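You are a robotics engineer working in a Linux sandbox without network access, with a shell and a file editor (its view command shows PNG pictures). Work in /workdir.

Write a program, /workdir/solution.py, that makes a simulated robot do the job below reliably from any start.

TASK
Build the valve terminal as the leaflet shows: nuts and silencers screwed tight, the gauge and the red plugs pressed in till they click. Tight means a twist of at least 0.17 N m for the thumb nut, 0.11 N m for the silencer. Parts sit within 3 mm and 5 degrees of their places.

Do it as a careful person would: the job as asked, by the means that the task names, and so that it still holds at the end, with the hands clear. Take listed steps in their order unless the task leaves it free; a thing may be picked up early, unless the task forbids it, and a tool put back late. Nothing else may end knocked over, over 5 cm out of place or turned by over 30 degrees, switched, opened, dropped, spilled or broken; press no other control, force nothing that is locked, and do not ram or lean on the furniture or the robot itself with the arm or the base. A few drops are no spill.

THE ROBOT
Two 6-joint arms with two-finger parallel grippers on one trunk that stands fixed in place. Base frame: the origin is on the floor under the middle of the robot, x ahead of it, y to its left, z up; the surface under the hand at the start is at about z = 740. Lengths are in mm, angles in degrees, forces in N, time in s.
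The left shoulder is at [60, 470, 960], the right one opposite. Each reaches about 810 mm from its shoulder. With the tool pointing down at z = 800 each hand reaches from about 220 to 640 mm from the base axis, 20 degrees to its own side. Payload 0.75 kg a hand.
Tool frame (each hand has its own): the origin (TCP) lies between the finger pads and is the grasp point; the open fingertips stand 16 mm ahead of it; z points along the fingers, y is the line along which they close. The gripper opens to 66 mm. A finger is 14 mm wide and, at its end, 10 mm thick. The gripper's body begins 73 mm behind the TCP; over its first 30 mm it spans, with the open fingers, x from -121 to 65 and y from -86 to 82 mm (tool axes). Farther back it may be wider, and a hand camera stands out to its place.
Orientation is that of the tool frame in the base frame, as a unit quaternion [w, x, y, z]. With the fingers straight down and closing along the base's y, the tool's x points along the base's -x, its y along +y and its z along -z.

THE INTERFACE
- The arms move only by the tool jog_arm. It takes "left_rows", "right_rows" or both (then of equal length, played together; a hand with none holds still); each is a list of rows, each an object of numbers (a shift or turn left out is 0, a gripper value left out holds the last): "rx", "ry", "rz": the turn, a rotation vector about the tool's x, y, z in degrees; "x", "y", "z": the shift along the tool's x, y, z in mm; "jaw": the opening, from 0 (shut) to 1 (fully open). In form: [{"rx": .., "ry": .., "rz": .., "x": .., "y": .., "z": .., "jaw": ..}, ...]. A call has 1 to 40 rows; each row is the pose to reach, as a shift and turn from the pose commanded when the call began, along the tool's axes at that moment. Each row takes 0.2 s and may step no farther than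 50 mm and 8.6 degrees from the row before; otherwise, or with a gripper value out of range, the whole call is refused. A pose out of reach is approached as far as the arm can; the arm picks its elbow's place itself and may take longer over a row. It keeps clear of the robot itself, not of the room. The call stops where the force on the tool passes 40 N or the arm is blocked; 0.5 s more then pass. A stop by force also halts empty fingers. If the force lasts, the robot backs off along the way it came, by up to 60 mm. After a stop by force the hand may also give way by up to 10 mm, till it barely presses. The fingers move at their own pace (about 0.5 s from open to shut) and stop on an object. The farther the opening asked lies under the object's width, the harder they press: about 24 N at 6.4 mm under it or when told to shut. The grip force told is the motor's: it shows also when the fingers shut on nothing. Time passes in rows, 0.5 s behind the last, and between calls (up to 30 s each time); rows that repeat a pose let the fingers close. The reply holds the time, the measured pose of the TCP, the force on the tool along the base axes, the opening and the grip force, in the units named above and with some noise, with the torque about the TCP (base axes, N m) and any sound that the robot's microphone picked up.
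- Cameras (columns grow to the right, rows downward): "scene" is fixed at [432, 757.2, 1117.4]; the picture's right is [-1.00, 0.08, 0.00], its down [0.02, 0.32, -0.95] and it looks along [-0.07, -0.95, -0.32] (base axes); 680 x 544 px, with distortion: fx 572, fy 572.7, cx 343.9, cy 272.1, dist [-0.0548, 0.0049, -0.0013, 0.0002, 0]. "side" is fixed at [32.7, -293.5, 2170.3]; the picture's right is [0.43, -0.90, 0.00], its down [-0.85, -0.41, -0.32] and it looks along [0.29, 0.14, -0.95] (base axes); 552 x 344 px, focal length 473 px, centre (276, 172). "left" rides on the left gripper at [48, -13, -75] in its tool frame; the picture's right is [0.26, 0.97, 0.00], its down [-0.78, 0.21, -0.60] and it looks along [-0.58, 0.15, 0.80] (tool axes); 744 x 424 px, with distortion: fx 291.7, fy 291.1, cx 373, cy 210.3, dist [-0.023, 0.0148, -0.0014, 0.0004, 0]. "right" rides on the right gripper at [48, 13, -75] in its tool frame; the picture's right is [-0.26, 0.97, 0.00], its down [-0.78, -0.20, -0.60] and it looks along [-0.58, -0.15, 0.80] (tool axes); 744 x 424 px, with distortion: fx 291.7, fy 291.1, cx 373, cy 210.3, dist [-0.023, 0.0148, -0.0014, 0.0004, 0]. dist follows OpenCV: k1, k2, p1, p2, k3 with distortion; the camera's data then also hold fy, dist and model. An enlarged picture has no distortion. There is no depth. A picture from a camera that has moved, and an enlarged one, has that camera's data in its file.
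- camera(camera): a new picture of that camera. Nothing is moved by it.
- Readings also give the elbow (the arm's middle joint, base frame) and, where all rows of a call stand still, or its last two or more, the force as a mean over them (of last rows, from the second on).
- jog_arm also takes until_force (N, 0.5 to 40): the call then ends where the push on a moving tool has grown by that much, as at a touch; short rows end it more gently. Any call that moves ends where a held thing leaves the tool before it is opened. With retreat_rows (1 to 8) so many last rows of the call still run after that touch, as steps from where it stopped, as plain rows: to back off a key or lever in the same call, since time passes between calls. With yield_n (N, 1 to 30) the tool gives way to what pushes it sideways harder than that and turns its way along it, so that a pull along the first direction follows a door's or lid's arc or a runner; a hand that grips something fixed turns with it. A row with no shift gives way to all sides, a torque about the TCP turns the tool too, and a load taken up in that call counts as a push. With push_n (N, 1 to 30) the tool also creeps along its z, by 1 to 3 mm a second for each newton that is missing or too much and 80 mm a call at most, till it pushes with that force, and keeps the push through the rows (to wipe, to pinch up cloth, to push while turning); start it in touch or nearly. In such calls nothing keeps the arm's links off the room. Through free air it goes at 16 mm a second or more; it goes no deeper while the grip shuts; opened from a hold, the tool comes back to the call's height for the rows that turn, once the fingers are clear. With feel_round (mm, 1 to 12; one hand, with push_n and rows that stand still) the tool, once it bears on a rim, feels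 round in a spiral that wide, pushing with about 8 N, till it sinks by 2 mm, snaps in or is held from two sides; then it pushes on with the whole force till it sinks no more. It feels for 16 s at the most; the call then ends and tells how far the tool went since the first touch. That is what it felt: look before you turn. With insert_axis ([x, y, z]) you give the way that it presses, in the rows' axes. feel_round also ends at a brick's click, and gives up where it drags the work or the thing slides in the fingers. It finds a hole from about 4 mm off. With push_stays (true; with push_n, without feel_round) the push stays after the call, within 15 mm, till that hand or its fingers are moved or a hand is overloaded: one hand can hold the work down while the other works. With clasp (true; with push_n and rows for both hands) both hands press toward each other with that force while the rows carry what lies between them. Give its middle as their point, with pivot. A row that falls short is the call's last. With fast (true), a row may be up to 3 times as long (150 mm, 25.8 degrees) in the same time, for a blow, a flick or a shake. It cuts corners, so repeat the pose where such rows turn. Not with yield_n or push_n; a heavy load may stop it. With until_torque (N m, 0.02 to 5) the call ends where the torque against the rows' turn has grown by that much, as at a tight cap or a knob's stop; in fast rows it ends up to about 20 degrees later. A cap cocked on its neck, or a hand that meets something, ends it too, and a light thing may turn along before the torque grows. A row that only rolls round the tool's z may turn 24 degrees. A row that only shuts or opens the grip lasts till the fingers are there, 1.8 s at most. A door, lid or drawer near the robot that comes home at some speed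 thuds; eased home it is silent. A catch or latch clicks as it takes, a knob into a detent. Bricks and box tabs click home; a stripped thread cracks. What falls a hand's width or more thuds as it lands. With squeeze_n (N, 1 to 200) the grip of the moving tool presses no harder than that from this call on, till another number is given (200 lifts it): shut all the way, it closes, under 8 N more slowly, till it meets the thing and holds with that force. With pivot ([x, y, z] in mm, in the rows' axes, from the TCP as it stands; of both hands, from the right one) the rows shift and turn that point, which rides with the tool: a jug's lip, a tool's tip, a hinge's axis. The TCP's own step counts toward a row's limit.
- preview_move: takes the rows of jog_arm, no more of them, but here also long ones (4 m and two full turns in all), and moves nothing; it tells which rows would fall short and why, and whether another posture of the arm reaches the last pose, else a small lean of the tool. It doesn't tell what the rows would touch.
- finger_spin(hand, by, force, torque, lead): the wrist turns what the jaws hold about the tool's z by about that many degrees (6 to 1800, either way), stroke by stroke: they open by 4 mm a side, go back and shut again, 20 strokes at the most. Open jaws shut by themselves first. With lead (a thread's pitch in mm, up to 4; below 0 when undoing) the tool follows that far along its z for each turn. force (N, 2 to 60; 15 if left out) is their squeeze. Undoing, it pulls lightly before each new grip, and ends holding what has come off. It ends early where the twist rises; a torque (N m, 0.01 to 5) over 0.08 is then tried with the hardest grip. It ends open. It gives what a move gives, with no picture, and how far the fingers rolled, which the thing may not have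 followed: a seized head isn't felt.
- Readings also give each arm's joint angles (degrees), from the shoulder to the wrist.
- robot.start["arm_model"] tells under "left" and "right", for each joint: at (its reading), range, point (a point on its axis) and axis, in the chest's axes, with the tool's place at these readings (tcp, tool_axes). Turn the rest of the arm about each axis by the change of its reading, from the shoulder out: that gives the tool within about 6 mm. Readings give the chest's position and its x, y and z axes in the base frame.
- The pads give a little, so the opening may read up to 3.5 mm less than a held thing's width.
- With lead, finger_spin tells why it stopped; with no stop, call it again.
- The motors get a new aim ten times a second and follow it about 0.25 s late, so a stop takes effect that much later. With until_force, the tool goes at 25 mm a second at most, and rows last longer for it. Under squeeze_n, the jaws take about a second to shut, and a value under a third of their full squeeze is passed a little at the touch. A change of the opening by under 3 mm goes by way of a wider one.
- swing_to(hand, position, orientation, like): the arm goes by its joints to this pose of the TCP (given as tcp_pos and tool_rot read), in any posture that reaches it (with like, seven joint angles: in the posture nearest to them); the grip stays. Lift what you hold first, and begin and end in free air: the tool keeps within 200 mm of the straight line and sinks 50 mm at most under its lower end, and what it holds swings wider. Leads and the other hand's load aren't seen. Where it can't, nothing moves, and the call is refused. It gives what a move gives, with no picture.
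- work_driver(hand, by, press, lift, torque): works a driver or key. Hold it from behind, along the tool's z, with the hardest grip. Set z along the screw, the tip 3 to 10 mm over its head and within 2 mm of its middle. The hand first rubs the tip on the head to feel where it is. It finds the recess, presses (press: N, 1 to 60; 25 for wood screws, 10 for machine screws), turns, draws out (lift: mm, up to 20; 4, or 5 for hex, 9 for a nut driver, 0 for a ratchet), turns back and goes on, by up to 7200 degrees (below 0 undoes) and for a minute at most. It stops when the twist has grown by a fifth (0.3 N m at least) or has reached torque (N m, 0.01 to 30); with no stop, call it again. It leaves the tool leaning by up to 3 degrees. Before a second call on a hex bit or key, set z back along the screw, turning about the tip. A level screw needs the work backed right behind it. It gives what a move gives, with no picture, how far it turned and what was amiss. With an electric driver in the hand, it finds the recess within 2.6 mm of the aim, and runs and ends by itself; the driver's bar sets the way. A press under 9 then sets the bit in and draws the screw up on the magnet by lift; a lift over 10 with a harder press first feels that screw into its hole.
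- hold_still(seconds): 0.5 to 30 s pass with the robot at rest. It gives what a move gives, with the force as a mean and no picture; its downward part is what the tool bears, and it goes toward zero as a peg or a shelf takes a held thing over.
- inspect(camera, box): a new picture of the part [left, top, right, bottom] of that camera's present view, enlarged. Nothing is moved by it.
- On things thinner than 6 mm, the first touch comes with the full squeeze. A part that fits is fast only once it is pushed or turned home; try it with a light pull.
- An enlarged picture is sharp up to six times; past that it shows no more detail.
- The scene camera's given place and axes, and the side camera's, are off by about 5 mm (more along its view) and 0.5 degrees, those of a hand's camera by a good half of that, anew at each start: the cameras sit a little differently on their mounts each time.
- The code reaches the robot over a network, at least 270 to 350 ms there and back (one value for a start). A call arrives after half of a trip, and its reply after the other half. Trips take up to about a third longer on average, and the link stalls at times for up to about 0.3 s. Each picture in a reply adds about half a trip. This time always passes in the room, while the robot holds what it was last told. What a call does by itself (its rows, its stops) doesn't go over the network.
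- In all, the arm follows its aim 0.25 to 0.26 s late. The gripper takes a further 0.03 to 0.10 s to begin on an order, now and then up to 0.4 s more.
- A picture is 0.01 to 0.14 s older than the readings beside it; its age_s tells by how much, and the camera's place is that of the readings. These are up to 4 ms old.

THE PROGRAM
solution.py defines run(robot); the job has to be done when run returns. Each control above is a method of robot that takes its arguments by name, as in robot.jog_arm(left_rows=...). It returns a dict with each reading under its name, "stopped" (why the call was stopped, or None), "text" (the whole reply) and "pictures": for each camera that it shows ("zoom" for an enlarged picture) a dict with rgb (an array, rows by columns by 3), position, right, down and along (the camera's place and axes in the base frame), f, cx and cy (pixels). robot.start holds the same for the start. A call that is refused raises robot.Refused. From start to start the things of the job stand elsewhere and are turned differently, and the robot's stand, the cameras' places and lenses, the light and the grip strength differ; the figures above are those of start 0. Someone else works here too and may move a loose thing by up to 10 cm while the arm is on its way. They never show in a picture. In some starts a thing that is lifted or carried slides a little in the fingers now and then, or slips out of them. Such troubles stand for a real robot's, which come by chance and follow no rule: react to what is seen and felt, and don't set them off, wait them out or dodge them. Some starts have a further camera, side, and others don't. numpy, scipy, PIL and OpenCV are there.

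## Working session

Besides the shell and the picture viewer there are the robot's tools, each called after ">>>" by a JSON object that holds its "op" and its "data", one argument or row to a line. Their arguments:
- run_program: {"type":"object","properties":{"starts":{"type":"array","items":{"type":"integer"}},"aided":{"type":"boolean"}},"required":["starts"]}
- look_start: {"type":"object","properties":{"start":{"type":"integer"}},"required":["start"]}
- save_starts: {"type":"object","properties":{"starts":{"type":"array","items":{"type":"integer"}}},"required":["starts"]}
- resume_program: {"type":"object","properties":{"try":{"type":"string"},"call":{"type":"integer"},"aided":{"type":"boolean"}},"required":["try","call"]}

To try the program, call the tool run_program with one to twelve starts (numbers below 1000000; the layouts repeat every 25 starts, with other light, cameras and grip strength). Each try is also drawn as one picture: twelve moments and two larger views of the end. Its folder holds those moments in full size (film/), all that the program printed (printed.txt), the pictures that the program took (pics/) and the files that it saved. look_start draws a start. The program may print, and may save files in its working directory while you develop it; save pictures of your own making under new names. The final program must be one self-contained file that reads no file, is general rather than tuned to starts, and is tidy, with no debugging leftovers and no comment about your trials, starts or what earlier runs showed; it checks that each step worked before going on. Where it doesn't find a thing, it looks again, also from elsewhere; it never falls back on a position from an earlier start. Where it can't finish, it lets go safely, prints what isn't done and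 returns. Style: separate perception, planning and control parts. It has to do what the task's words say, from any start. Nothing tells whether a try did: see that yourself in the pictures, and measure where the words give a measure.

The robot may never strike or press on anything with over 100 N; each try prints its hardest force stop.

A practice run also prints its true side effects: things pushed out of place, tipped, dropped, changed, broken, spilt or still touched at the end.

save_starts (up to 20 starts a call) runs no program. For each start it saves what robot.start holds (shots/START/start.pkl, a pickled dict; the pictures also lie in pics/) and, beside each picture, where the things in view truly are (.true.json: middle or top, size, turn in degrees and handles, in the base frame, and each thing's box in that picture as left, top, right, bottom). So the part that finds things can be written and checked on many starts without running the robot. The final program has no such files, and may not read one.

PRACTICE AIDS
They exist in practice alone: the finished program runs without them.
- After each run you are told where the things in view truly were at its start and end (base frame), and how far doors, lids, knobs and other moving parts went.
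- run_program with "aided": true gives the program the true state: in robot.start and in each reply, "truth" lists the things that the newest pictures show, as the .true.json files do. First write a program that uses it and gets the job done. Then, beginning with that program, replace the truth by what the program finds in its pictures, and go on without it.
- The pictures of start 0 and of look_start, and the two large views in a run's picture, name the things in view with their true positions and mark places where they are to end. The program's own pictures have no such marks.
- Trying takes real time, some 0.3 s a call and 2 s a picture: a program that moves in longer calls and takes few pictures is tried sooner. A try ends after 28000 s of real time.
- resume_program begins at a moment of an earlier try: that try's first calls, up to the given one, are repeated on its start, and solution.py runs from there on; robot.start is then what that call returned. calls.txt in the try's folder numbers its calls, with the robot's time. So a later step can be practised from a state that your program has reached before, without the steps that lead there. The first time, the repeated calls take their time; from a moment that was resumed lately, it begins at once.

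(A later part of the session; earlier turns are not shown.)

>>> {"op": "run_program", "data": {
  "starts": [50,51,52,54,56,58,60,61,62,63,65,66],
  "aided": true
}}

```text
start 50: the program ran to its end; ended at 1874 s after 1038 calls; force stops 1, the hardest at 40 N; side effects: none; picture: runs/025_start50/film.png
truly, at the start (base frame, mm): solenoid valve middle [500.0, 168.0, 763.0], turned -135.0 degrees; solenoid valve middle [631.0, 229.0, 763.0], turned 146.0 degrees; blanking block middle [592.0, 78.0, 757.0], turned -179.0 degrees; solenoid valve middle [353.0, 120.0, 763.0], turned 177.0 degrees; solenoid valve middle [286.0, 188.0, 763.0], turned 26.0 degrees; clamp bar middle [512.0, -21.0, 745.0], turned -102.0 degrees; thumb nut middle [567.0, -186.0, 749.0], turned -127.0 degrees; silencer middle [462.0, -319.0, 762.0], turned -109.0 degrees; blanking plug middle [425.0, -581.0, 754.0], turned -32.0 degrees; thumb nut middle [491.0, -255.0, 749.0], turned -67.0 degrees; silencer middle [576.0, -253.0, 762.0], turned -167.0 degrees; blanking plug middle [290.0, -478.0, 754.0], turned -148.0 degrees; pressure gauge middle [464.0, -176.0, 757.0], turned 143.0 degrees
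truly, at the end (base frame, mm): solenoid valve middle [374.0, -115.0, 799.0], turned -90.0 degrees; solenoid valve middle [374.0, -59.0, 799.0], turned -90.0 degrees; blanking block middle [375.0, -88.0, 793.0], turned -89.0 degrees; solenoid valve middle [374.0, -32.0, 799.0], turned -90.0 degrees; solenoid valve middle [375.0, -144.0, 799.0], turned -90.0 degrees; clamp bar middle [364.0, -89.0, 811.0], turned -90.0 degrees; thumb nut middle [364.0, -178.0, 826.0], turned 3.0 degrees; silencer middle [462.0, -319.0, 762.0], turned -109.0 degrees; blanking plug middle [425.0, -581.0, 754.0], turned -32.0 degrees; thumb nut middle [364.0, 2.0, 825.0], turned -67.0 degrees; silencer middle [576.0, -253.0, 762.0], turned -167.0 degrees; blanking plug middle [290.0, -478.0, 754.0], turned -148.0 degrees; pressure gauge middle [464.0, -176.0, 757.0], turned 143.0 degrees
Trouble with the thumb nut on the right stud: the thumb nut on the left stud has not come down to its seat.
Trouble with the thumb nut on the right stud: the thumb nut on the left stud has not come down to its seat.
Trouble with the thumb nut on the right stud: the left arm did not get where it should (stopped in row 3 (left hand): the held thing left the tool; the commanded pose is now the measured one).
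Trouble with the thumb nut on the right stud: the thumb nut on the left stud has not come down to its seat.
Stopped: 4 attempts at the thumb nut on the right stud have failed.
Not done: the thumb nut on the left stud is in place but was not found fast.
Not done: the thumb nut on the right stud is in place but was not found fast.
Not done: the silencer in the far exhaust.
Not done: the silencer in the near exhaust.
Not done: the gauge in its port.
Not done: the red plug in the far port of the blanked place.
Not done: the red plug in the near port of the blanked place.

start 51: the program ran to its end; ended at 2659 s after 1442 calls; force stops 0; side effects: none; picture: runs/025_start51/film.png
truly, at the start (base frame, mm): solenoid valve middle [406.0, 170.0, 763.0], turned 66.0 degrees; solenoid valve middle [516.0, 7.0, 763.0], turned -60.0 degrees; blanking block middle [625.0, -11.0, 757.0], turned 170.0 degrees; solenoid valve middle [593.0, 165.0, 763.0], turned -57.0 degrees; solenoid valve middle [559.0, -96.0, 763.0], turned -161.0 degrees; clamp bar middle [669.0, 211.0, 745.0], turned 78.0 degrees; thumb nut middle [302.0, -99.0, 749.0], turned -121.0 degrees; silencer middle [506.0, -249.0, 762.0], turned 16.0 degrees; blanking plug middle [503.0, -71.0, 754.0], turned 71.0 degrees; thumb nut middle [348.0, -342.0, 749.0], turned -75.0 degrees; silencer middle [371.0, -435.0, 762.0], turned 120.0 degrees; blanking plug middle [524.0, -295.0, 754.0], turned 133.0 degrees; pressure gauge middle [550.0, -463.0, 757.0], turned 124.0 degrees
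truly, at the end (base frame, mm): solenoid valve middle [424.0, 18.0, 799.0], turned -89.0 degrees; solenoid valve middle [424.0, -10.0, 799.0], turned -91.0 degrees; blanking block middle [424.0, -38.0, 793.0], turned -90.0 degrees; solenoid valve middle [424.0, -66.0, 799.0], turned -90.0 degrees; solenoid valve middle [424.0, -94.0, 799.0], turned -90.0 degrees; clamp bar middle [413.0, -37.0, 811.0], turned 90.0 degrees; thumb nut middle [414.0, 52.0, 825.0], turned 179.0 degrees; silencer middle [358.0, -178.0, 792.0], turned 47.0 degrees; blanking plug middle [353.0, -38.0, 791.0], turned 133.0 degrees; thumb nut middle [414.0, -128.0, 825.0], turned 30.0 degrees; silencer middle [436.0, -178.0, 792.0], turned -94.0 degrees; blanking plug middle [377.0, -38.0, 791.0], turned 150.0 degrees; pressure gauge middle [397.0, -218.0, 785.0], turned -90.0 degrees; light sensor middle [604.0, 502.0, 770.0], turned -90.0 degrees; reflector middle [659.0, 502.0, 773.0], turned -90.0 degrees
Trouble with the orange valve on place 5: the right arm did not get where it should (stopped in row 8 (right hand): the held thing left the tool; the commanded pose is now the measured one).
Trouble with the clamp bar over the studs: the clamp bar does not go in.
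Trouble with the red plug in the near port of the blanked place: the red plug in the near port of the blanked place does not sit right.
Trouble with the red plug in the near port of the blanked place: the red plug in the far port of the blanked place does not sit right.
The valve terminal is built.

start 52: the program ran to its end; ended at 1565 s after 830 calls; force stops 0; side effects: none; picture: runs/025_start52/film.png
truly, at the start (base frame, mm): solenoid valve middle [533.0, 73.0, 763.0], turned 125.0 degrees; solenoid valve middle [503.0, 144.0, 763.0], turned -2.0 degrees; blanking block middle [657.0, 217.0, 757.0], turned 28.0 degrees; solenoid valve middle [475.0, 288.0, 763.0], turned 27.0 degrees; solenoid valve middle [336.0, 222.0, 763.0], turned -159.0 degrees; clamp bar middle [639.0, 60.0, 745.0], turned -95.0 degrees; thumb nut middle [507.0, -47.0, 749.0], turned -67.0 degrees; silencer middle [639.0, -186.0, 762.0], turned -101.0 degrees; blanking plug middle [456.0, -462.0, 746.0], turned -10.0 degrees; thumb nut middle [544.0, -195.0, 749.0], turned 140.0 degrees; silencer middle [557.0, -93.0, 762.0], turned -51.0 degrees; blanking plug middle [510.0, -482.0, 754.0], turned -113.0 degrees; pressure gauge middle [335.0, -322.0, 757.0], turned -26.0 degrees
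truly, at the end (base frame, mm): solenoid valve middle [424.0, -66.0, 799.0], turned -90.0 degrees; solenoid valve middle [424.0, -10.0, 799.0], turned -90.0 degrees; blanking block middle [424.0, -38.0, 793.0], turned -91.0 degrees; solenoid valve middle [424.0, 18.0, 799.0], turned -89.0 degrees; solenoid valve middle [424.0, -94.0, 799.0], turned -90.0 degrees; clamp bar middle [412.0, 226.0, 745.0], turned 120.0 degrees; thumb nut middle [507.0, -47.0, 749.0], turned -67.0 degrees; silencer middle [639.0, -186.0, 762.0], turned -101.0 degrees; blanking plug middle [456.0, -462.0, 746.0], turned -10.0 degrees; thumb nut middle [544.0, -195.0, 749.0], turned 140.0 degrees; silencer middle [557.0, -93.0, 762.0], turned -51.0 degrees; blanking plug middle [510.0, -482.0, 754.0], turned -113.0 degrees; pressure gauge middle [335.0, -322.0, 757.0], turned -26.0 degrees; light sensor middle [604.0, 502.0, 770.0], turned -90.0 degrees; reflector middle [659.0, 502.0, 773.0], turned -90.0 degrees
Trouble with the orange valve on place 5: the right fingers met something on their way down.
Trouble with the orange valve on place 5: the right fingers met something on their way down.
Trouble with the clamp bar over the studs: there is no place for the clamp bar as it is held.
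Trouble with the clamp bar over the studs: the clamp bar does not go in.
Trouble with the clamp bar over the studs: the left fingers met something on their way down.
Trouble with the clamp bar over the studs: the clamp bar does not go in.
Stopped: 4 attempts at the clamp bar over the studs have failed.
Not done: the clamp bar over the studs.
Not done: the thumb nut on the left stud.
Not done: the thumb nut on the right stud.
Not done: the silencer in the far exhaust.
Not done: the silencer in the near exhaust.
Not done: the gauge in its port.
Not done: the red plug in the far port of the blanked place.
Not done: the red plug in the near port of the blanked place.

start 54: the program ran to its end; ended at 2765 s after 1434 calls; force stops 0; side effects: none; picture: runs/025_start54/film.png
truly, at the start (base frame, mm): solenoid valve middle [543.0, 119.0, 763.0], turned -178.0 degrees; solenoid valve middle [481.0, -185.0, 763.0], turned -10.0 degrees; blanking block middle [551.0, -45.0, 757.0], turned 136.0 degrees; solenoid valve middle [397.0, 154.0, 763.0], turned -167.0 degrees; solenoid valve middle [311.0, 137.0, 763.0], turned -66.0 degrees; clamp bar middle [699.0, 171.0, 745.0], turned 172.0 degrees; thumb nut middle [489.0, 128.0, 749.0], turned -101.0 degrees; silencer middle [457.0, -293.0, 762.0], turned -43.0 degrees; blanking plug middle [532.0, -354.0, 754.0], turned 6.0 degrees; thumb nut middle [551.0, -207.0, 749.0], turned 135.0 degrees; silencer middle [573.0, -315.0, 762.0], turned -49.0 degrees; blanking plug middle [563.0, -277.0, 754.0], turned -148.0 degrees; pressure gauge middle [272.0, -395.0, 757.0], turned 120.0 degrees; leaflet middle [760.0, -136.0, 873.0], turned -100.0 degrees
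truly, at the end (base frame, mm): solenoid valve middle [374.0, -66.0, 799.0], turned -90.0 degrees; solenoid valve middle [374.0, -10.0, 799.0], turned -90.0 degrees; blanking block middle [374.0, -38.0, 793.0], turned -90.0 degrees; solenoid valve middle [374.0, 18.0, 799.0], turned -90.0 degrees; solenoid valve middle [374.0, -94.0, 799.0], turned -92.0 degrees; clamp bar middle [364.0, -38.0, 811.0], turned 90.0 degrees; thumb nut middle [364.0, 52.0, 825.0], turned 124.0 degrees; silencer middle [386.0, -178.0, 792.0], turned 63.0 degrees; blanking plug middle [327.0, -38.0, 791.0], turned 45.0 degrees; thumb nut middle [364.0, -128.0, 825.0], turned -103.0 degrees; silencer middle [308.0, -178.0, 792.0], turned -50.0 degrees; blanking plug middle [303.0, -38.0, 791.0], turned 46.0 degrees; pressure gauge middle [347.0, -218.0, 785.0], turned -91.0 degrees; light sensor middle [554.0, 502.0, 770.0], turned -90.0 degrees; reflector middle [609.0, 502.0, 773.0], turned -90.0 degrees; side guide middle [637.0, 576.0, 749.0], turned 0.0 degrees
Trouble with the gauge in its port: the gauge in its port does not sit right.
Trouble with the red plug in the far port of the blanked place: the red plug in the far port of the blanked place does not sit right.
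Trouble with the red plug in the near port of the blanked place: the red plug in the near port of the blanked place does not sit right.
Trouble with the red plug in the near port of the blanked place: the red plug is not where it was.
Trouble with the red plug in the near port of the blanked place: the red plug in the near port of the blanked place does not sit right.
Trouble with the red plug in the near port of the blanked place: the red plug in the near port of the blanked place does not sit right.
Stopped: 4 attempts at the red plug in the near port of the blanked place have failed.
Not done: the red plug in the near port of the blanked place.

start 56: the program ran to its end; ended at 2598 s after 1376 calls; force stops 1, the hardest at 40 N; side effects: none; picture: runs/025_start56/film.png
truly, at the start (base frame, mm): solenoid valve middle [412.0, 256.0, 763.0], turned 119.0 degrees; solenoid valve middle [380.0, 175.0, 763.0], turned -122.0 degrees; blanking block middle [311.0, 176.0, 757.0], turned 178.0 degrees; solenoid valve middle [570.0, 180.0, 763.0], turned 41.0 degrees; solenoid valve middle [508.0, -38.0, 763.0], turned -129.0 degrees; clamp bar middle [576.0, 8.0, 745.0], turned -99.0 degrees; thumb nut middle [510.0, -97.0, 749.0], turned 91.0 degrees; silencer middle [690.0, -256.0, 762.0], turned -45.0 degrees; blanking plug middle [577.0, -513.0, 754.0], turned -43.0 degrees; thumb nut middle [647.0, -347.0, 749.0], turned 18.0 degrees; silencer middle [501.0, -221.0, 762.0], turned 44.0 degrees; blanking plug middle [552.0, -209.0, 754.0], turned -31.0 degrees; pressure gauge middle [334.0, -383.0, 757.0], turned 80.0 degrees; leaflet middle [764.0, 43.0, 873.0], turned -78.0 degrees
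truly, at the end (base frame, mm): solenoid valve middle [424.0, 18.0, 799.0], turned -90.0 degrees; solenoid valve middle [424.0, -10.0, 799.0], turned -89.0 degrees; blanking block middle [424.0, -38.0, 793.0], turned -90.0 degrees; solenoid valve middle [424.0, -66.0, 799.0], turned -90.0 degrees; solenoid valve middle [424.0, -94.0, 799.0], turned -91.0 degrees; clamp bar middle [413.0, -39.0, 811.0], turned -90.0 degrees; thumb nut middle [414.0, -128.0, 825.0], turned 169.0 degrees; silencer middle [358.0, -178.0, 792.0], turned -40.0 degrees; blanking plug middle [377.0, -38.0, 791.0], turned -10.0 degrees; thumb nut middle [414.0, 52.0, 825.0], turned -19.0 degrees; silencer middle [436.0, -178.0, 792.0], turned -164.0 degrees; blanking plug middle [353.0, -38.0, 791.0], turned 130.0 degrees; pressure gauge middle [397.0, -218.0, 785.0], turned -91.0 degrees; light sensor middle [604.0, 502.0, 770.0], turned -90.0 degrees; reflector middle [659.0, 502.0, 773.0], turned -90.0 degrees
Trouble with the red plug in the far port of the blanked place: the red plug in the far port of the blanked place does not sit right.
Trouble with the red plug in the near port of the blanked place: the red plug in the near port of the blanked place does not sit right.
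Trouble with the red plug in the near port of the blanked place: the red plug in the near port of the blanked place does not sit right.
Trouble with the red plug in the near port of the blanked place: the red plug in the near port of the blanked place does not sit right.
Trouble with the red plug in the near port of the blanked place: the red plug in the near port of the blanked place does not sit right.
Stopped: 4 attempts at the red plug in the near port of the blanked place have failed.
Not done: the red plug in the near port of the blanked place.

start 58: the program ran to its end; ended at 1689 s after 948 calls; force stops 0; side effects: none; picture: runs/025_start58/film.png
truly, at the start (base frame, mm): solenoid valve middle [309.0, 215.0, 763.0], turned 6.0 degrees; solenoid valve middle [419.0, 241.0, 763.0], turned -146.0 degrees; blanking block middle [520.0, -2.0, 757.0], turned 118.0 degrees; solenoid valve middle [384.0, 148.0, 763.0], turned -108.0 degrees; solenoid valve middle [464.0, -89.0, 763.0], turned 131.0 degrees; clamp bar middle [549.0, 139.0, 745.0], turned -105.0 degrees; thumb nut middle [643.0, -462.0, 749.0], turned 110.0 degrees; silencer middle [357.0, -557.0, 762.0], turned 171.0 degrees; blanking plug middle [274.0, -474.0, 754.0], turned 30.0 degrees; thumb nut middle [456.0, -148.0, 749.0], turned -149.0 degrees; silencer middle [455.0, -319.0, 750.0], turned -86.0 degrees; blanking plug middle [541.0, -338.0, 754.0], turned 25.0 degrees; pressure gauge middle [504.0, -249.0, 757.0], turned -40.0 degrees; leaflet middle [743.0, -209.0, 873.0], turned -94.0 degrees
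truly, at the end (base frame, mm): solenoid valve middle [374.0, -32.0, 799.0], turned -91.0 degrees; solenoid valve middle [374.0, -60.0, 799.0], turned -91.0 degrees; blanking block middle [374.0, -88.0, 793.0], turned -91.0 degrees; solenoid valve middle [374.0, -116.0, 799.0], turned -91.0 degrees; solenoid valve middle [374.0, -144.0, 799.0], turned -91.0 degrees; clamp bar middle [352.0, 159.0, 745.0], turned 0.0 degrees; thumb nut middle [643.0, -462.0, 749.0], turned 110.0 degrees; silencer middle [357.0, -557.0, 762.0], turned 171.0 degrees; blanking plug middle [274.0, -474.0, 754.0], turned 30.0 degrees; thumb nut middle [456.0, -148.0, 749.0], turned -149.0 degrees; silencer middle [455.0, -319.0, 750.0], turned -86.0 degrees; blanking plug middle [541.0, -338.0, 754.0], turned 25.0 degrees; pressure gauge middle [504.0, -249.0, 757.0], turned -40.0 degrees; light sensor middle [554.0, 452.0, 770.0], turned -90.0 degrees; reflector middle [609.0, 452.0, 773.0], turned -90.0 degrees; side guide middle [637.0, 526.0, 749.0], turned 0.0 degrees
Trouble with the clamp bar over the studs: the clamp bar does not go in.
Trouble with the clamp bar over the studs: the clamp bar does not go in.
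Trouble with the clamp bar over the studs: the clamp bar does not go in.
Trouble with the clamp bar over the studs: the clamp bar does not go in.
Stopped: 4 attempts at the clamp bar over the studs have failed.
Not done: the clamp bar over the studs.
Not done: the thumb nut on the left stud.
Not done: the thumb nut on the right stud.
Not done: the silencer in the far exhaust.
Not done: the silencer in the near exhaust.
Not done: the gauge in its port.
Not done: the red plug in the far port of the blanked place.
Not done: the red plug in the near port of the blanked place.

start 60: the program ran to its end; ended at 2990 s after 1525 calls; force stops 1, the hardest at 40 N; side effects: none; picture: runs/025_start60/film.png
truly, at the start (base frame, mm): solenoid valve middle [704.0, 229.0, 763.0], turned 60.0 degrees; solenoid valve middle [312.0, -3.0, 763.0], turned -29.0 degrees; blanking block middle [513.0, -26.0, 757.0], turned 173.0 degrees; solenoid valve middle [550.0, 137.0, 763.0], turned 127.0 degrees; solenoid valve middle [439.0, 165.0, 763.0], turned 66.0 degrees; clamp bar middle [562.0, -42.0, 745.0], turned 94.0 degrees; thumb nut middle [625.0, -409.0, 749.0], turned -172.0 degrees; silencer middle [659.0, -206.0, 762.0], turned 116.0 degrees; blanking plug middle [360.0, -257.0, 754.0], turned 95.0 degrees; thumb nut middle [336.0, -420.0, 749.0], turned -85.0 degrees; silencer middle [559.0, -293.0, 762.0], turned -82.0 degrees; blanking plug middle [354.0, -360.0, 754.0], turned -102.0 degrees; pressure gauge middle [549.0, -214.0, 757.0], turned 41.0 degrees
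truly, at the end (base frame, mm): solenoid valve middle [424.0, -66.0, 799.0], turned -91.0 degrees; solenoid valve middle [425.0, -10.0, 799.0], turned -90.0 degrees; blanking block middle [425.0, -38.0, 793.0], turned -90.0 degrees; solenoid valve middle [424.0, 18.0, 799.0], turned -89.0 degrees; solenoid valve middle [424.0, -94.0, 799.0], turned -91.0 degrees; clamp bar middle [414.0, -38.0, 811.0], turned 90.0 degrees; thumb nut middle [414.0, 52.0, 825.0], turned 143.0 degrees; silencer middle [358.0, -178.0, 792.0], turned 90.0 degrees; blanking plug middle [360.0, -257.0, 754.0], turned 95.0 degrees; thumb nut middle [414.0, -128.0, 825.0], turned 15.0 degrees; silencer middle [436.0, -178.0, 792.0], turned 40.0 degrees; blanking plug middle [503.0, -287.0, 754.0], turned 112.0 degrees; pressure gauge middle [397.0, -218.0, 785.0], turned -90.0 degrees; light sensor middle [604.0, 502.0, 770.0], turned -90.0 degrees; reflector middle [659.0, 502.0, 773.0], turned -90.0 degrees
Trouble with the red plug in the far port of the blanked place: the red plug in the far port of the blanked place does not sit right.
Trouble with the red plug in the far port of the blanked place: the red plug in the far port of the blanked place does not sit right.
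Trouble with the red plug in the far port of the blanked place: the red plug in the far port of the blanked place does not sit right.
Trouble with the red plug in the far port of the blanked place: the red plug does not go in.
Stopped: 4 attempts at the red plug in the far port of the blanked place have failed.
Not done: the red plug in the far port of the blanked place.
Not done: the red plug in the near port of the blanked place.

start 61: the program ran to its end; ended at 1818 s after 983 calls; force stops 1, the hardest at 40 N; side effects: none; picture: runs/025_start61/film.png
truly, at the start (base frame, mm): solenoid valve middle [381.0, 223.0, 763.0], turned -23.0 degrees; solenoid valve middle [520.0, 175.0, 763.0], turned 55.0 degrees; blanking block middle [487.0, 258.0, 757.0], turned 37.0 degrees; solenoid valve middle [607.0, 136.0, 763.0], turned 15.0 degrees; solenoid valve middle [723.0, 211.0, 763.0], turned 165.0 degrees; clamp bar middle [582.0, -67.0, 745.0], turned 118.0 degrees; thumb nut middle [464.0, -471.0, 749.0], turned -79.0 degrees; silencer middle [626.0, -213.0, 762.0], turned -119.0 degrees; blanking plug middle [548.0, -267.0, 754.0], turned -18.0 degrees; thumb nut middle [327.0, -172.0, 750.0], turned -112.0 degrees; silencer middle [337.0, -377.0, 762.0], turned 101.0 degrees; blanking plug middle [629.0, -308.0, 754.0], turned -30.0 degrees; pressure gauge middle [382.0, -465.0, 757.0], turned 120.0 degrees
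truly, at the end (base frame, mm): solenoid valve middle [424.0, 18.0, 799.0], turned -89.0 degrees; solenoid valve middle [424.0, -10.0, 799.0], turned -90.0 degrees; blanking block middle [424.0, -38.0, 793.0], turned -90.0 degrees; solenoid valve middle [424.0, -66.0, 799.0], turned -90.0 degrees; solenoid valve middle [424.0, -94.0, 799.0], turned -89.0 degrees; clamp bar middle [414.0, -37.0, 811.0], turned -90.0 degrees; thumb nut middle [414.0, 52.0, 825.0], turned 157.0 degrees; silencer middle [626.0, -213.0, 762.0], turned -119.0 degrees; blanking plug middle [548.0, -267.0, 754.0], turned -18.0 degrees; thumb nut middle [414.0, -128.0, 826.0], turned 47.0 degrees; silencer middle [337.0, -377.0, 762.0], turned 101.0 degrees; blanking plug middle [629.0, -308.0, 754.0], turned -30.0 degrees; pressure gauge middle [382.0, -465.0, 757.0], turned 120.0 degrees; light sensor middle [604.0, 502.0, 770.0], turned -90.0 degrees; reflector middle [659.0, 502.0, 773.0], turned -90.0 degrees
Trouble with the clamp bar over the studs: the clamp bar does not go in.
Trouble with the thumb nut on the right stud: the left arm did not get where it should (stopped in row 5 (left hand): the held thing left the tool; the commanded pose is now the measured one).
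Trouble with the thumb nut on the right stud: the left arm did not get where it should (stopped in row 1 (left hand): the held thing left the tool; the commanded pose is now the measured one).
Trouble with the thumb nut on the right stud: the left arm did not get where it should (stopped in row 3 (left hand): the held thing left the tool; the commanded pose is now the measured one).
Trouble with the thumb nut on the right stud: the thumb nut on the left stud has not come down to its seat.
Stopped: 4 attempts at the thumb nut on the right stud have failed.
Not done: the thumb nut on the left stud is in place but was not found fast.
Not done: the thumb nut on the right stud is in place but was not found fast.
Not done: the silencer in the far exhaust.
Not done: the silencer in the near exhaust.
Not done: the gauge in its port.
Not done: the red plug in the far port of the blanked place.
Not done: the red plug in the near port of the blanked place.

start 62: the program ran to its end; ended at 1685 s after 914 calls; force stops 2, the hardest at 40 N; side effects: none; picture: runs/025_start62/film.png
truly, at the start (base frame, mm): solenoid valve middle [462.0, 115.0, 763.0], turned 174.0 degrees; solenoid valve middle [321.0, -62.0, 763.0], turned -176.0 degrees; blanking block middle [401.0, 178.0, 757.0], turned 143.0 degrees; solenoid valve middle [552.0, 202.0, 763.0], turned 68.0 degrees; solenoid valve middle [638.0, 145.0, 763.0], turned 171.0 degrees; clamp bar middle [570.0, 32.0, 745.0], turned -89.0 degrees; thumb nut middle [522.0, -246.0, 749.0], turned 10.0 degrees; silencer middle [514.0, -164.0, 762.0], turned -177.0 degrees; blanking plug middle [613.0, -516.0, 754.0], turned 132.0 degrees; thumb nut middle [534.0, -119.0, 749.0], turned 98.0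 degrees; silencer middle [597.0, -360.0, 762.0], turned 163.0 degrees; blanking plug middle [559.0, -247.0, 754.0], turned 166.0 degrees; pressure gauge middle [491.0, -319.0, 758.0], turned 89.0 degrees
truly, at the end (base frame, mm): solenoid valve middle [424.0, -116.0, 799.0], turned -89.0 degrees; solenoid valve middle [424.0, -60.0, 799.0], turned -90.0 degrees; blanking block middle [425.0, -88.0, 793.0], turned -90.0 degrees; solenoid valve middle [424.0, -32.0, 799.0], turned -90.0 degrees; solenoid valve middle [424.0, -144.0, 799.0], turned -89.0 degrees; clamp bar middle [413.0, -87.0, 813.0], turned 90.0 degrees; thumb nut middle [414.0, 2.0, 825.0], turned 131.0 degrees; silencer middle [514.0, -164.0, 762.0], turned -177.0 degrees; blanking plug middle [613.0, -516.0, 754.0], turned 132.0 degrees; thumb nut middle [414.0, -178.0, 830.0], turned 61.0 degrees; silencer middle [597.0, -360.0, 762.0], turned 163.0 degrees; blanking plug middle [559.0, -247.0, 754.0], turned 166.0 degrees; pressure gauge middle [491.0, -319.0, 758.0], turned 89.0 degrees; light sensor middle [604.0, 452.0, 770.0], turned -90.0 degrees; reflector middle [659.0, 452.0, 773.0], turned -90.0 degrees
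Trouble with the thumb nut on the right stud: the right arm did not get where it should (stopped in row 8 (right hand): the force on the tool passed its limit at 40 N (the readings are from after the stop); the commanded pose is now the measured one).
Trouble with the thumb nut on the right stud: the right arm did not get where it should (stopped in row 10 (right hand): the force on the tool passed its limit at 40 N (the readings are from after the stop); the commanded pose is now the measured one).
Trouble with the thumb nut on the right stud: the thumb nut on the right stud has not come down to its seat.
Trouble with the thumb nut on the right stud: the thumb nut on the right stud has not come down to its seat.
Stopped: 4 attempts at the thumb nut on the right stud have failed.
Not done: the thumb nut on the right stud is in place but was not found fast.
Not done: the silencer in the far exhaust.
Not done: the silencer in the near exhaust.
Not done: the gauge in its port.
Not done: the red plug in the far port of the blanked place.
Not done: the red plug in the near port of the blanked place.

start 63: the program ran to its end; ended at 2067 s after 1051 calls; force stops 2, the hardest at 40 N; side effects: none; picture: runs/025_start63/film.png
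truly, at the start (base frame, mm): solenoid valve middle [505.0, -73.0, 763.0], turned 144.0 degrees; solenoid valve middle [382.0, 137.0, 763.0], turned 120.0 degrees; blanking block middle [345.0, 217.0, 757.0], turned -25.0 degrees; solenoid valve middle [651.0, 183.0, 763.0], turned -133.0 degrees; solenoid valve middle [472.0, 117.0, 763.0], turned -65.0 degrees; clamp bar middle [600.0, -30.0, 745.0], turned 85.0 degrees; thumb nut middle [636.0, -350.0, 749.0], turned -175.0 degrees; silencer middle [654.0, -499.0, 762.0], turned -139.0 degrees; blanking plug middle [495.0, -143.0, 754.0], turned -150.0 degrees; thumb nut middle [636.0, -257.0, 749.0], turned 118.0 degrees; silencer middle [342.0, -385.0, 762.0], turned -70.0 degrees; blanking plug middle [494.0, -171.0, 746.0], turned 105.0 degrees; pressure gauge middle [541.0, -302.0, 757.0], turned -101.0 degrees; leaflet middle [779.0, -242.0, 873.0], turned -90.0 degrees
truly, at the end (base frame, mm): solenoid valve middle [424.0, -32.0, 799.0], turned -90.0 degrees; solenoid valve middle [424.0, -60.0, 799.0], turned -90.0 degrees; blanking block middle [424.0, -88.0, 793.0], turned -90.0 degrees; solenoid valve middle [424.0, -116.0, 799.0], turned -90.0 degrees; solenoid valve middle [424.0, -144.0, 799.0], turned -90.0 degrees; clamp bar middle [413.0, -88.0, 812.0], turned 90.0 degrees; thumb nut middle [904.0, 232.0, 753.0], turned -142.0 degrees; silencer middle [654.0, -499.0, 762.0], turned -139.0 degrees; blanking plug middle [489.0, -548.0, 754.0], turned -116.0 degrees; thumb nut middle [414.0, 2.0, 825.0], turned -15.0 degrees; silencer middle [342.0, -385.0, 762.0], turned -70.0 degrees; blanking plug middle [526.0, -291.0, 746.0], turned -75.0 degrees; pressure gauge middle [541.0, -302.0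, 757.0], turned -101.0 degrees; light sensor middle [604.0, 452.0, 770.0], turned -90.0 degrees; reflector middle [659.0, 452.0, 773.0], turned -90.0 degrees
Trouble with the orange valve on place 5: the right arm did not get where it should (stopped in row 8 (right hand): the held thing left the tool; the commanded pose is now the measured one).
Trouble with the thumb nut on the left stud: the right arm did not get where it should (stopped in row 18 (right hand): the force on the tool passed its limit at 40 N (the readings are from after the stop); the commanded pose is now the measured one).
Trouble with the thumb nut on the right stud: the thumb nut can't be grasped where it lies.
Trouble with the thumb nut on the right stud: the fingers did not shut on the thumb nut on the right stud as they should.
Trouble with the thumb nut on the right stud: the fingers did not shut on the thumb nut on the right stud as they should.
Trouble with the thumb nut on the right stud: the fingers did not shut on the thumb nut on the right stud as they should.
Stopped: 4 attempts at the thumb nut on the right stud have failed.
Not done: the thumb nut on the left stud is in place but was not found fast.
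Not done: the thumb nut on the right stud is in place but was not found fast.
Not done: the silencer in the far exhaust.
Not done: the silencer in the near exhaust.
Not done: the gauge in its port.
Not done: the red plug in the far port of the blanked place.
Not done: the red plug in the near port of the blanked place.

start 65: the program ran to its end; ended at 1719 s after 938 calls; force stops 0; side effects: none; picture: runs/025_start65/film.png
truly, at the start (base frame, mm): solenoid valve middle [432.0, 207.0, 763.0], turned -169.0 degrees; solenoid valve middle [571.0, -83.0, 763.0], turned 97.0 degrees; blanking block middle [491.0, -96.0, 757.0], turned 177.0 degrees; solenoid valve middle [538.0, 255.0, 763.0], turned -74.0 degrees; solenoid valve middle [536.0, 134.0, 763.0], turned -116.0 degrees; clamp bar middle [608.0, 76.0, 745.0], turned 79.0 degrees; thumb nut middle [527.0, -14.0, 749.0], turned 135.0 degrees; silencer middle [325.0, -373.0, 762.0], turned -84.0 degrees; blanking plug middle [590.0, -141.0, 754.0], turned 140.0 degrees; thumb nut middle [409.0, -497.0, 749.0], turned 46.0 degrees; silencer middle [492.0, -502.0, 762.0], turned 131.0 degrees; blanking plug middle [549.0, -149.0, 754.0], turned 23.0 degrees; pressure gauge middle [567.0, -281.0, 757.0], turned 36.0 degrees
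truly, at the end (base frame, mm): solenoid valve middle [424.0, -66.0, 799.0], turned -90.0 degrees; solenoid valve middle [424.0, -10.0, 799.0], turned -90.0 degrees; blanking block middle [425.0, -38.0, 793.0], turned -91.0 degrees; solenoid valve middle [424.0, 18.0, 799.0], turned -90.0 degrees; solenoid valve middle [424.0, -94.0, 799.0], turned -90.0 degrees; clamp bar middle [413.0, -37.0, 813.0], turned 90.0 degrees; thumb nut middle [414.0, -128.0, 830.0], turned -75.0 degrees; silencer middle [325.0, -373.0, 762.0], turned -84.0 degrees; blanking plug middle [590.0, -141.0, 754.0], turned 140.0 degrees; thumb nut middle [414.0, 52.0, 825.0], turned 56.0 degrees; silencer middle [492.0, -502.0, 762.0], turned 131.0 degrees; blanking plug middle [549.0, -149.0, 754.0], turned 23.0 degrees; pressure gauge middle [567.0, -281.0, 757.0], turned 36.0 degrees; light sensor middle [604.0, 502.0, 770.0], turned -90.0 degrees; reflector middle [659.0, 502.0, 773.0], turned -90.0 degrees
Trouble with the thumb nut on the right stud: the fingers did not shut on the thumb nut as they should.
Trouble with the thumb nut on the right stud: the thumb nut on the right stud has not come down to its seat.
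Trouble with the thumb nut on the right stud: the thumb nut on the right stud has not come down to its seat.
Trouble with the thumb nut on the right stud: the thumb nut on the right stud has not come down to its seat.
Stopped: 4 attempts at the thumb nut on the right stud have failed.
Not done: the thumb nut on the right stud is in place but was not found fast.
Not done: the silencer in the far exhaust.
Not done: the silencer in the near exhaust.
Not done: the gauge in its port.
Not done: the red plug in the far port of the blanked place.
Not done: the red plug in the near port of the blanked place.

start 66: the program ran to its end; ended at 2423 s after 1308 calls; force stops 1, the hardest at 40 N; side effects: none; picture: runs/025_start66/film.png
truly, at the start (base frame, mm): solenoid valve middle [631.0, 217.0, 763.0], turned 5.0 degrees; solenoid valve middle [357.0, 222.0, 763.0], turned -50.0 degrees; blanking block middle [524.0, -30.0, 757.0], turned -166.0 degrees; solenoid valve middle [351.0, 130.0, 763.0], turned -153.0 degrees; solenoid valve middle [613.0, 64.0, 763.0], turned 97.0 degrees; clamp bar middle [496.0, 226.0, 745.0], turned -102.0 degrees; thumb nut middle [582.0, -488.0, 749.0], turned -55.0 degrees; silencer middle [503.0, -116.0, 762.0], turned 98.0 degrees; blanking plug middle [572.0, -166.0, 754.0], turned 162.0 degrees; thumb nut middle [633.0, -372.0, 749.0], turned -161.0 degrees; silencer middle [615.0, -413.0, 750.0], turned -86.0 degrees; blanking plug middle [429.0, -522.0, 754.0], turned -173.0 degrees; pressure gauge middle [332.0, -384.0, 757.0], turned -28.0 degrees
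truly, at the end (base frame, mm): solenoid valve middle [424.0, -66.0, 799.0], turned -90.0 degrees; solenoid valve middle [424.0, -10.0, 799.0], turned -91.0 degrees; blanking block middle [424.0, -38.0, 793.0], turned -90.0 degrees; solenoid valve middle [424.0, 18.0, 799.0], turned -89.0 degrees; solenoid valve middle [424.0, -94.0, 799.0], turned -91.0 degrees; clamp bar middle [413.0, -37.0, 811.0], turned 90.0 degrees; thumb nut middle [414.0, -128.0, 825.0], turned 47.0 degrees; silencer middle [436.0, -178.0, 792.0], turned -112.0 degrees; blanking plug middle [353.0, -38.0, 791.0], turned 146.0 degrees; thumb nut middle [414.0, 52.0, 825.0], turned 118.0 degrees; silencer middle [358.0, -178.0, 792.0], turned -30.0 degrees; blanking plug middle [377.0, -38.0, 791.0], turned -174.0 degrees; pressure gauge middle [397.0, -218.0, 785.0], turned -91.0 degrees; light sensor middle [604.0, 502.0, 770.0], turned -90.0 degrees; reflector middle [659.0, 502.0, 773.0], turned -90.0 degrees
Trouble with the thumb nut on the right stud: the thumb nut on the left stud has not come down to its seat.
The valve terminal is built.
```

```bash
cd /workdir; ls -la runs/025_start50; ./nt 025_start50 520 1100 'steer|match|arrive|fit|held|truth (loose)|so far' | head -150
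```

```text
total 67808
drwxr-xr-x  4 agent agent     4096 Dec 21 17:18 .
drwxr-xr-x 59 agent agent     4096 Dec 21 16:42 ..
-rw-r--r--  1 agent agent    21511 Jan  1  1970 calls.txt
drwxr-xr-x  2 agent agent     4096 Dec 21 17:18 film
-rw-r--r--  1 agent agent  1160095 Jan  1  1970 film.png
-rw-r--r--  1 agent agent 68023763 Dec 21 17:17 log.pkl
-rw-r--r--  1 agent agent    58414 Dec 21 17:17 notes.txt
drwxr-xr-x  2 agent agent    16384 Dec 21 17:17 pics
-rw-r--r--  1 agent agent      983 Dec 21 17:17 printed.txt
-rw-r--r--  1 agent agent   120709 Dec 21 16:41 solution.py
[520 910] truth seat right thumb nut [1.32 -1.46 1.12] yaw 89.25 tilt 2.16 0 [364.0, 2.0, 831.0] 180.0
[520 910] check the thumb nut on the left stud 5.59 [0.05 -0.32 8.43 1.42 -2.08 -0.33]
[523 915] truth seat right thumb nut [1.88 -0.89 -0.7] yaw 89.41 tilt 0.97 0 [364.0, 2.0, 831.0] 180.0
[523 915] check the thumb nut on the left stud 5.59 [0.24 -0.07 6.46 1.17 -0.66 -0.13]
[523 915] DONE the thumb nut on the left stud
[526 925] seen thumb nut [-1.4 1.04 1.31 0.11 -0.03 0.67] 0.0
[526 925] pick right 1.11 [-0. -0. 18.6 -90. 155.88 0.] 24.4 40.4 [567.57 -187.65 759.48] [0. 0. -1.]
[534 937] gripped 23.5 24.4 [3. 2.27 -0.49 -0.69 0.59 0.47]
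[552 964] thread 5.27 [-0.74 -0.86 -5.27 -0.84 -0.09 0.51]
[553 981] TEXT jog_arm the right tool went since the first touch: [0.4, 0.5, -1.8]
[554 982] felt False [-0.7 -1.57 -3.74 -1.25 -0.99 0.38]
[556 989] first stroke 150.0 -162 162 0.01
[563 1000] truth seat right thumb nut [0.56 -1.57 -0.74] yaw -166.46 tilt 1.06 0 [364.0, -178.0, 831.0] 76.0
[563 1000] check the thumb nut on the right stud 5.58 [0.37 -0.38 5.39 -0.17 -1.05 -0.09]
[563 1000] DONE the thumb nut on the right stud
[573 1023] hold [-1.35 -1.5 1.25 -0.15 -0.44 -0.52] 23.4
[575 1030] spin 324.15 22 323.52 False 5.56 0.03 [-0.62 -1.08 1.41] 23.4
[578 1037] back [-0.86 -0.09 1.56 0.03 -0.02 0.31] -0.04
[585 1045] hold [-1.28 -0.91 2.06 0.09 -0.02 -0.75] 23.7
[587 1051] spin 324.55 22 324.11 False 4.66 0.07 [-1.06 -0.56 1.95] 23.7
[590 1058] back [-0.67 -0.38 1.02 -0.05 0.05 0.23] -0.09
[591 1060] hold [-1.39 -0.68 1.12 -0.05 0.05 0.06] 23.9
[592 1064] spin 323.82 22 322.91 False 3.77 0.1 [-1.07 -0.46 0.9] 23.9
[595 1072] back [-0.92 0.31 0.25 0.18 -0.01 0.48] -0.08
[596 1074] hold [-1.47 -0.46 -0.01 0.02 0.14 0.16] 23.5
[597 1078] spin 323.74 22 322.87 False 2.87 -0.02 [-1.56 -0.39 -0.06] 23.3
[600 1086] back [-0.78 -0.52 -0.8 -0.04 -0.11 0.21] -0.01
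[601 1087] hold [-1.28 -0.6 -0.94 0.04 -0.02 0.06] 23.2
[602 1092] spin 323.77 22 322.82 False 1.97 0.07 [-0.97 -0.69 -1.07] 23.2
[605 1100] back [-0.64 -0.21 -1.54 0.2 -0.01 0.24] -0.01
[606 1101] hold [-1.25 -0.14 -1.84 0.11 0.22 0.09] 23.7
[607 1105] spin 242.06 22 241.55 False 1.3 0.1 [-1.35 -0.38 -1.96] 23.6
[614 1116] truth seat left thumb nut [2.79 -1.28 0.68] yaw 142.84 tilt 1.56 0 [364.0, 2.0, 826.0] 127.0
[614 1116] check the thumb nut on the left stud 1.3 [0.37 0.14 2. -0.38 -1.64 0.24]
[623 1133] hold [-1.1 -1.24 0.81 0.05 -0.13 -0.58] 23.5
[624 1137] TEXT jog_arm stopped in row 11 (left hand): the torque grew by the amount asked; the commanded pose is now the measured one
[625 1138] spin 253.72 22 185.59 True 1.49 0.1 [-1.24 -0.51 0.74] 23.6
[626 1139] TEXT jog_arm stopped in row 3 (left hand): the torque grew by the amount asked; the commanded pose is now the measured one
[627 1140] spin 68.13 22 26.28 True 1.42 0.12 [-1.24 -0.41 0.67] 23.5
[628 1142] TEXT jog_arm stopped in row 2 (left hand): the torque grew by the amount asked; the commanded pose is now the measured one
[629 1143] spin 41.85 22 4.92 True 1.4 0.15 [-1.47 -1.04 0.69] 23.2
[630 1144] TEXT jog_arm stopped in row 2 (left hand): the torque grew by the amount asked; the commanded pose is now the measured one
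[631 1145] spin 36.93 22 2.49 True 1.4 0.19 [-1.47 -0.92 0.56] 23.2
[632 1146] TEXT jog_arm stopped in row 2 (left hand): the torque grew by the amount asked; the commanded pose is now the measured one
[633 1147] spin 34.44 22 1.91 True 1.39 0.17 [-1.79 -1.21 0.56] 23.6
[640 1157] truth seat left thumb nut [2.8 -1.26 1.37] yaw -24.26 tilt 1.69 0 [364.0, 2.0, 825.0] -66.0
[640 1157] check the thumb nut on the left stud 1.39 [0.37 0.14 1.79 -0.43 -1.76 0.16]
[651 1188] hold [0.12 0.85 0.21 -0.16 -0.29 0.35] 23.8
[653 1193] spin 323.98 22 323.07 False 4.5 0.05 [-0.08 1.05 0.2] 23.7
[656 1200] back [-1.38 0.14 -0.4 -0.13 0.08 0.46] -0.04
[657 1202] hold [-1.28 -0.06 -0.5 -0.13 0.08 0.24] 23.9
[658 1206] spin 323.92 22 323.38 False 3.6 -0.02 [-0.59 -0.37 -0.81] 23.9
[661 1214] back [-0.38 -0.86 -1.2 -0.21 -0.06 -0.01] -0.03
[662 1215] hold [-1.18 0.14 -1.1 -0.13 0.07 0.1] 23.8
[663 1219] spin 324.07 22 323.54 False 2.7 -0.04 [-0.48 -0.47 -1.1] 23.8
[666 1227] back [-0.48 -0.57 -1.4 -0.24 0.05 0.35] -0.05
[667 1228] hold [-1.08 0.03 -1.3 -0.15 0.19 0.1] 23.4
[668 1232] spin 323.99 22 323.46 False 1.8 -0.01 [-0.48 -0.28 -1.7] 23.2
[671 1240] back [-0.27 -0.77 -2.09 -0.35 0.02 0.23] -0.02
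[672 1241] hold [-1.08 0.33 -1.9 -0.15 0.18 -0.01] 23.3
[673 1245] spin 324.13 22 323.69 False 0.9 -0.05 [-0.58 -0.18 -2.3] 23.3
[676 1252] back [-1.08 -0.88 -2.7 -0.32 0.38 0.23] 0.03
[683 1260] hold [-0.47 0.63 0.2 -0.08 -0.15 0.34] 23.7
[684 1262] spin 36.31 22 36.11 False 0.8 0.04 [-0.47 0.83 0.11] 23.7
[685 1273] spin 225 6 224.93 False 0.18 0.0 [0.03 0.63 -0.02] 23.7
[686 1277] spin 62.91 6 62.96 False 0.0 -0.01 [-0.27 0.63 0.] 23.7
[689 1285] back [-1.37 -0.39 -0.4 -0.16 0.18 0.34] 0.0
[690 1287] hold [-1.58 0.01 -0.31 -0.07 0.32 0.09] 23.8
[691 1289] TEXT jog_arm stopped in row 6 (right hand): the torque grew by the amount asked; the commanded pose is now the measured one
[692 1290] spin 225 6 26.4 True -0.07 -0.02 [-1.88 0.72 -0.38] 23.8
[696 1294] wrench [0.16 0.27 0.2 0.22] 0.04 22.79 [-2.87 1.71 -0.25] 23.1 
[701 1302] back [-1.98 -0.39 -0.47 -0.11 0.3 0.16] -0.01
[702 1303] hold [-0.38 1.02 -0.27 0.1 -0.05 0.16] 23.9
[710 1318] truth seat right thumb nut [0.97 -1.56 -0.59] yaw -112.71 tilt 1.26 0 [364.0, -178.0, 826.0] 22.0
[710 1318] check the thumb nut on the right stud 0.33 [0.36 -0.1 0.75 0.62 -1.08 -0.25]
[721 1343] hold [-1.22 -1.05 1.51 0.09 -0.45 -0.61] 23.4
[722 1344] TEXT jog_arm stopped in row 2 (left hand): the torque grew by the amount asked; the commanded pose is now the measured one
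[723 1345] spin 324.2 22 5.56 True 1.78 0.13 [-1.33 -1.04 1.49] 23.6
[726 1348] wrench [0.33 0.25 0.28] 0.07 17.12 [-1.32 -0.91 1.38] 23.6 
[734 1360] truth seat left thumb nut [2.6 -1.39 1.23] yaw -23.35 tilt 1.45 0 [364.0, 2.0, 825.0] -67.0
[734 1360] check the thumb nut on the left stud 1.73 [0.53 -0.03 2.07 -0.61 -1.51 -0.01]
[734 1360] TROUBLE the thumb nut on the right stud the thumb nut on the left stud has not come down to its seat
[743 1377] hold [-1.32 -0.21 1.9 0.29 -0.2 -0.48] 23.6
[744 1378] TEXT jog_arm stopped in row 2 (left hand): the torque grew by the amount asked; the commanded pose is now the measured one
[745 1380] spin 275.48 22 7.3 True 2.04 0.14 [-1.32 -0.08 1.74] 23.1
[746 1381] TEXT jog_arm stopped in row 2 (left hand): the torque grew by the amount asked; the commanded pose is now the measured one
[747 1382] spin 268.18 22 2.92 True 2.04 0.26 [-1.18 0.49 1.57] 23.3
[748 1383] TEXT jog_arm stopped in row 2 (left hand): the torque grew by the amount asked; the commanded pose is now the measured one
[749 1384] spin 265.26 22 4.63 True 2.02 0.12 [-1.11 -0.11 1.46] 23.6
[750 1385] TEXT jog_arm stopped in row 2 (left hand): the torque grew by the amount asked; the commanded pose is now the measured one
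[751 1386] spin 260.63 22 3.07 True 2.02 0.04 [-1.22 -0.01 1.16] 24.1
[752 1387] TEXT jog_arm stopped in row 2 (left hand): the torque grew by the amount asked; the commanded pose is now the measured one
[753 1388] spin 257.56 22 3.02 True 2.01 0.18 [-1.13 -0.19 1.02] 23.1
[760 1399] truth seat left thumb nut [2.6 -1.47 1.67] yaw -37.29 tilt 1.74 0 [364.0, 2.0, 825.0] -53.0
[760 1399] check the thumb nut on the left stud 2.01 [0.39 -0.07 2.35 -0.87 -1.66 0.09]
[769 1416] hold [-1.29 -1.12 1.26 -0.03 -0.39 -0.37] 23.8
[770 1417] TEXT jog_arm stopped in row 2 (left hand): the torque grew by the amount asked; the commanded pose is now the measured one
[771 1418] spin 324.02 22 4.01 True 2.34 0.15 [-1.22 -1.62 1.15] 23.4
[772 1419] TEXT jog_arm stopped in row 2 (left hand): the torque grew by the amount asked; the commanded pose is now the measured one
[773 1420] spin 320.01 22 2.44 True 2.33 0.05 [-1.13 -1.63 0.87] 23.3
[774 1421] TEXT jog_arm stopped in row 2 (left hand): the torque grew by the amount asked; the commanded pose is now the measured one
[775 1422] spin 317.57 22 3.22 True 2.32 0.19 [-1.12 -1.64 0.76] 23.3
[776 1424] TEXT jog_arm stopped in row 2 (left hand): the torque grew by the amount asked; the commanded pose is now the measured one
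[777 1425] spin 314.35 22 2.93 True 2.31 0.07 [-1.47 -2.33 0.74] 23.9
[778 1426] TEXT jog_arm stopped in row 2 (left hand): the torque grew by the amount asked; the commanded pose is now the measured one
[779 1427] spin 311.42 22 5.6 True 2.3 0.03 [-1.68 -2.55 0.67] 23.2
[786 1437] truth seat left thumb nut [2.79 -1.57 1.68] yaw -38.55 tilt 1.84 0 [364.0, 2.0, 825.0] -52.0
[786 1437] check the thumb nut on the left stud 2.3 [0.37 0.05 1.9 -0.73 -1.82 -0.1]
[797 1468] hold [0.03 0.85 0.8 -0.17 -0.29 0.57] 23.7
[798 1475] TEXT jog_arm stopped in row 20 (right hand): the torque grew by the amount asked; the commanded pose is now the measured one
[799 1476] spin 225 6 109.36 True 0.45 -0.01 [-0.17 0.55 0.69] 23.7
[803 1480] wrench [0.13 0.19 0.37 0.26] 0.04 22.73 [-0.36 0.24 0.53] 23.7 
[812 1497] truth seat right thumb nut [1.25 -1.74 -0.92] yaw -107.16 tilt 1.17 0 [364.0, -178.0, 826.0] 17.0
[812 1497] check the thumb nut on the right stud 0.33 [0.39 -0.33 0.32 -0.01 -1.18 0.3]
[821 1519] hold [-0.84 -2.57 0.59 -0.35 -0.42 -0.37] 23.6
[822 1520] TEXT jog_arm stopped in row 2 (left hand): the torque grew by the amount asked; the commanded pose is now the measured one
[823 1521] spin 324.06 22 3.86 True 1.89 0.16 [-1.06 -2.96 0.57] 23.7
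[827 1526] wrench [0.12 0.22 0.25 0.24] 0.07 23.39 [-1.98 -3.36 0.19] 23.3 
[835 1537] truth seat left thumb nut [2.68 -1.53 1.28] yaw -34.22 tilt 1.62 0 [364.0, 2.0, 825.0] -56.0
[835 1537] check the thumb nut on the left stud 1.83 [0.44 -0.02 2.19 -0.88 -1.51 0.19]
[835 1537] TROUBLE the thumb nut on the right stud the thumb nut on the left stud has not come down to its seat
[844 1554] hold [-0.7 -2.48 3.87 -0.16 -0.58 -0.82] 23.7
[845 1556] TEXT jog_arm stopped in row 2 (left hand): the torque grew by the amount asked; the commanded pose is now the measured one
[846 1556] spin 318.97 22 2.59 True 2.18 0.13 [-0.96 -1.73 3.88] 23.1
[847 1558] TEXT jog_arm stopped in row 2 (left hand): the torque grew by the amount asked; the commanded pose is now the measured one
[848 1559] spin 316.38 22 5.23 True 2.16 0.16 [-1.06 -1.72 3.86] 23.2
[849 1560] TEXT jog_arm stopped in row 2 (left hand): the torque grew by the amount asked; the commanded pose is now the measured one
[850 1561] spin 311.15 22 2.23 True 2.16 0.17 [-1.07 -1.93 3.75] 23.5
[851 1562] TEXT jog_arm stopped in row 2 (left hand): the torque grew by the amount asked; the commanded pose is now the measured one
[852 1563] spin 308.92 22 2.12 True 2.15 0.17 [-1.32 -2.64 3.68] 23.6
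[853 1564] TEXT jog_arm stopped in row 2 (left hand): the torque grew by the amount asked; the commanded pose is now the measured one
[854 1566] spin 306.8 22 3.24 True 2.14 0.05 [-1.52 -2.63 3.57] 23.5
[861 1576] truth seat left thumb nut [2.37 -1.47 1.61] yaw -23.34 tilt 1.25 0 [364.0, 2.0, 825.0] -67.0
[861 1576] check the thumb nut on the left stud 2.14 [0.42 0.04 2.33 -0.48 -1.33 0.04]
[871 1594] hold [-1.33 0.43 -0.28 0.02 -0.14 -0.38] 23.7
[872 1596] TEXT jog_arm stopped in row 2 (left hand): the torque grew by the amount asked; the commanded pose is now the measured one
[873 1597] spin 324.22 22 5.98 True 2.32 0.25 [-1.25 0.13 -0.41] 23.3
[874 1598] TEXT jog_arm stopped in row 2 (left hand): the torque grew by the amount asked; the commanded pose is now the measured one
[875 1599] spin 318.24 22 5.54 True 2.3 0.15 [-1.21 0.84 -0.32] 23.4
[876 1600] TEXT jog_arm stopped in row 2 (left hand): the torque grew by the amount asked; the commanded pose is now the measured one
[877 1601] spin 312.7 22 2.28 True 2.3 0.12 [-1.19 0.95 -0.36] 23.6
[878 1602] TEXT jog_arm stopped in row 2 (left hand): the torque grew by the amount asked; the commanded pose is now the measured one
[879 1603] spin 310.42 22 3.44 True 2.29 0.21 [-1.08 1.26 -0.8] 23.3
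[880 1605] TEXT jog_arm stopped in row 3 (left hand): the torque grew by the amount asked; the commanded pose is now the measured one
[881 1606] spin 306.97 22 17.37 True 2.24 0.16 [-0.55 1.86 -0.74] 23.4
[888 1616] truth seat left thumb nut [2.45 -1.28 1.52] yaw -24.53 tilt 1.47 0 [364.0, 2.0, 825.0] -66.0
[888 1616] check the thumb nut on the left stud 2.24 [0.49 0.08 2.27 -0.35 -1.63 -0.14]
[896 1632] hold [-0.58 -3.44 0. -0.78 -0.55 -0.4] 23.7
[897 1633] TEXT jog_arm stopped in row 2 (left hand): the torque grew by the amount asked; the commanded pose is now the measured one
[898 1634] spin 324.14 22 6.51 True 2.25 0.13 [-1.05 -4.79 -0.03] 23.6
```

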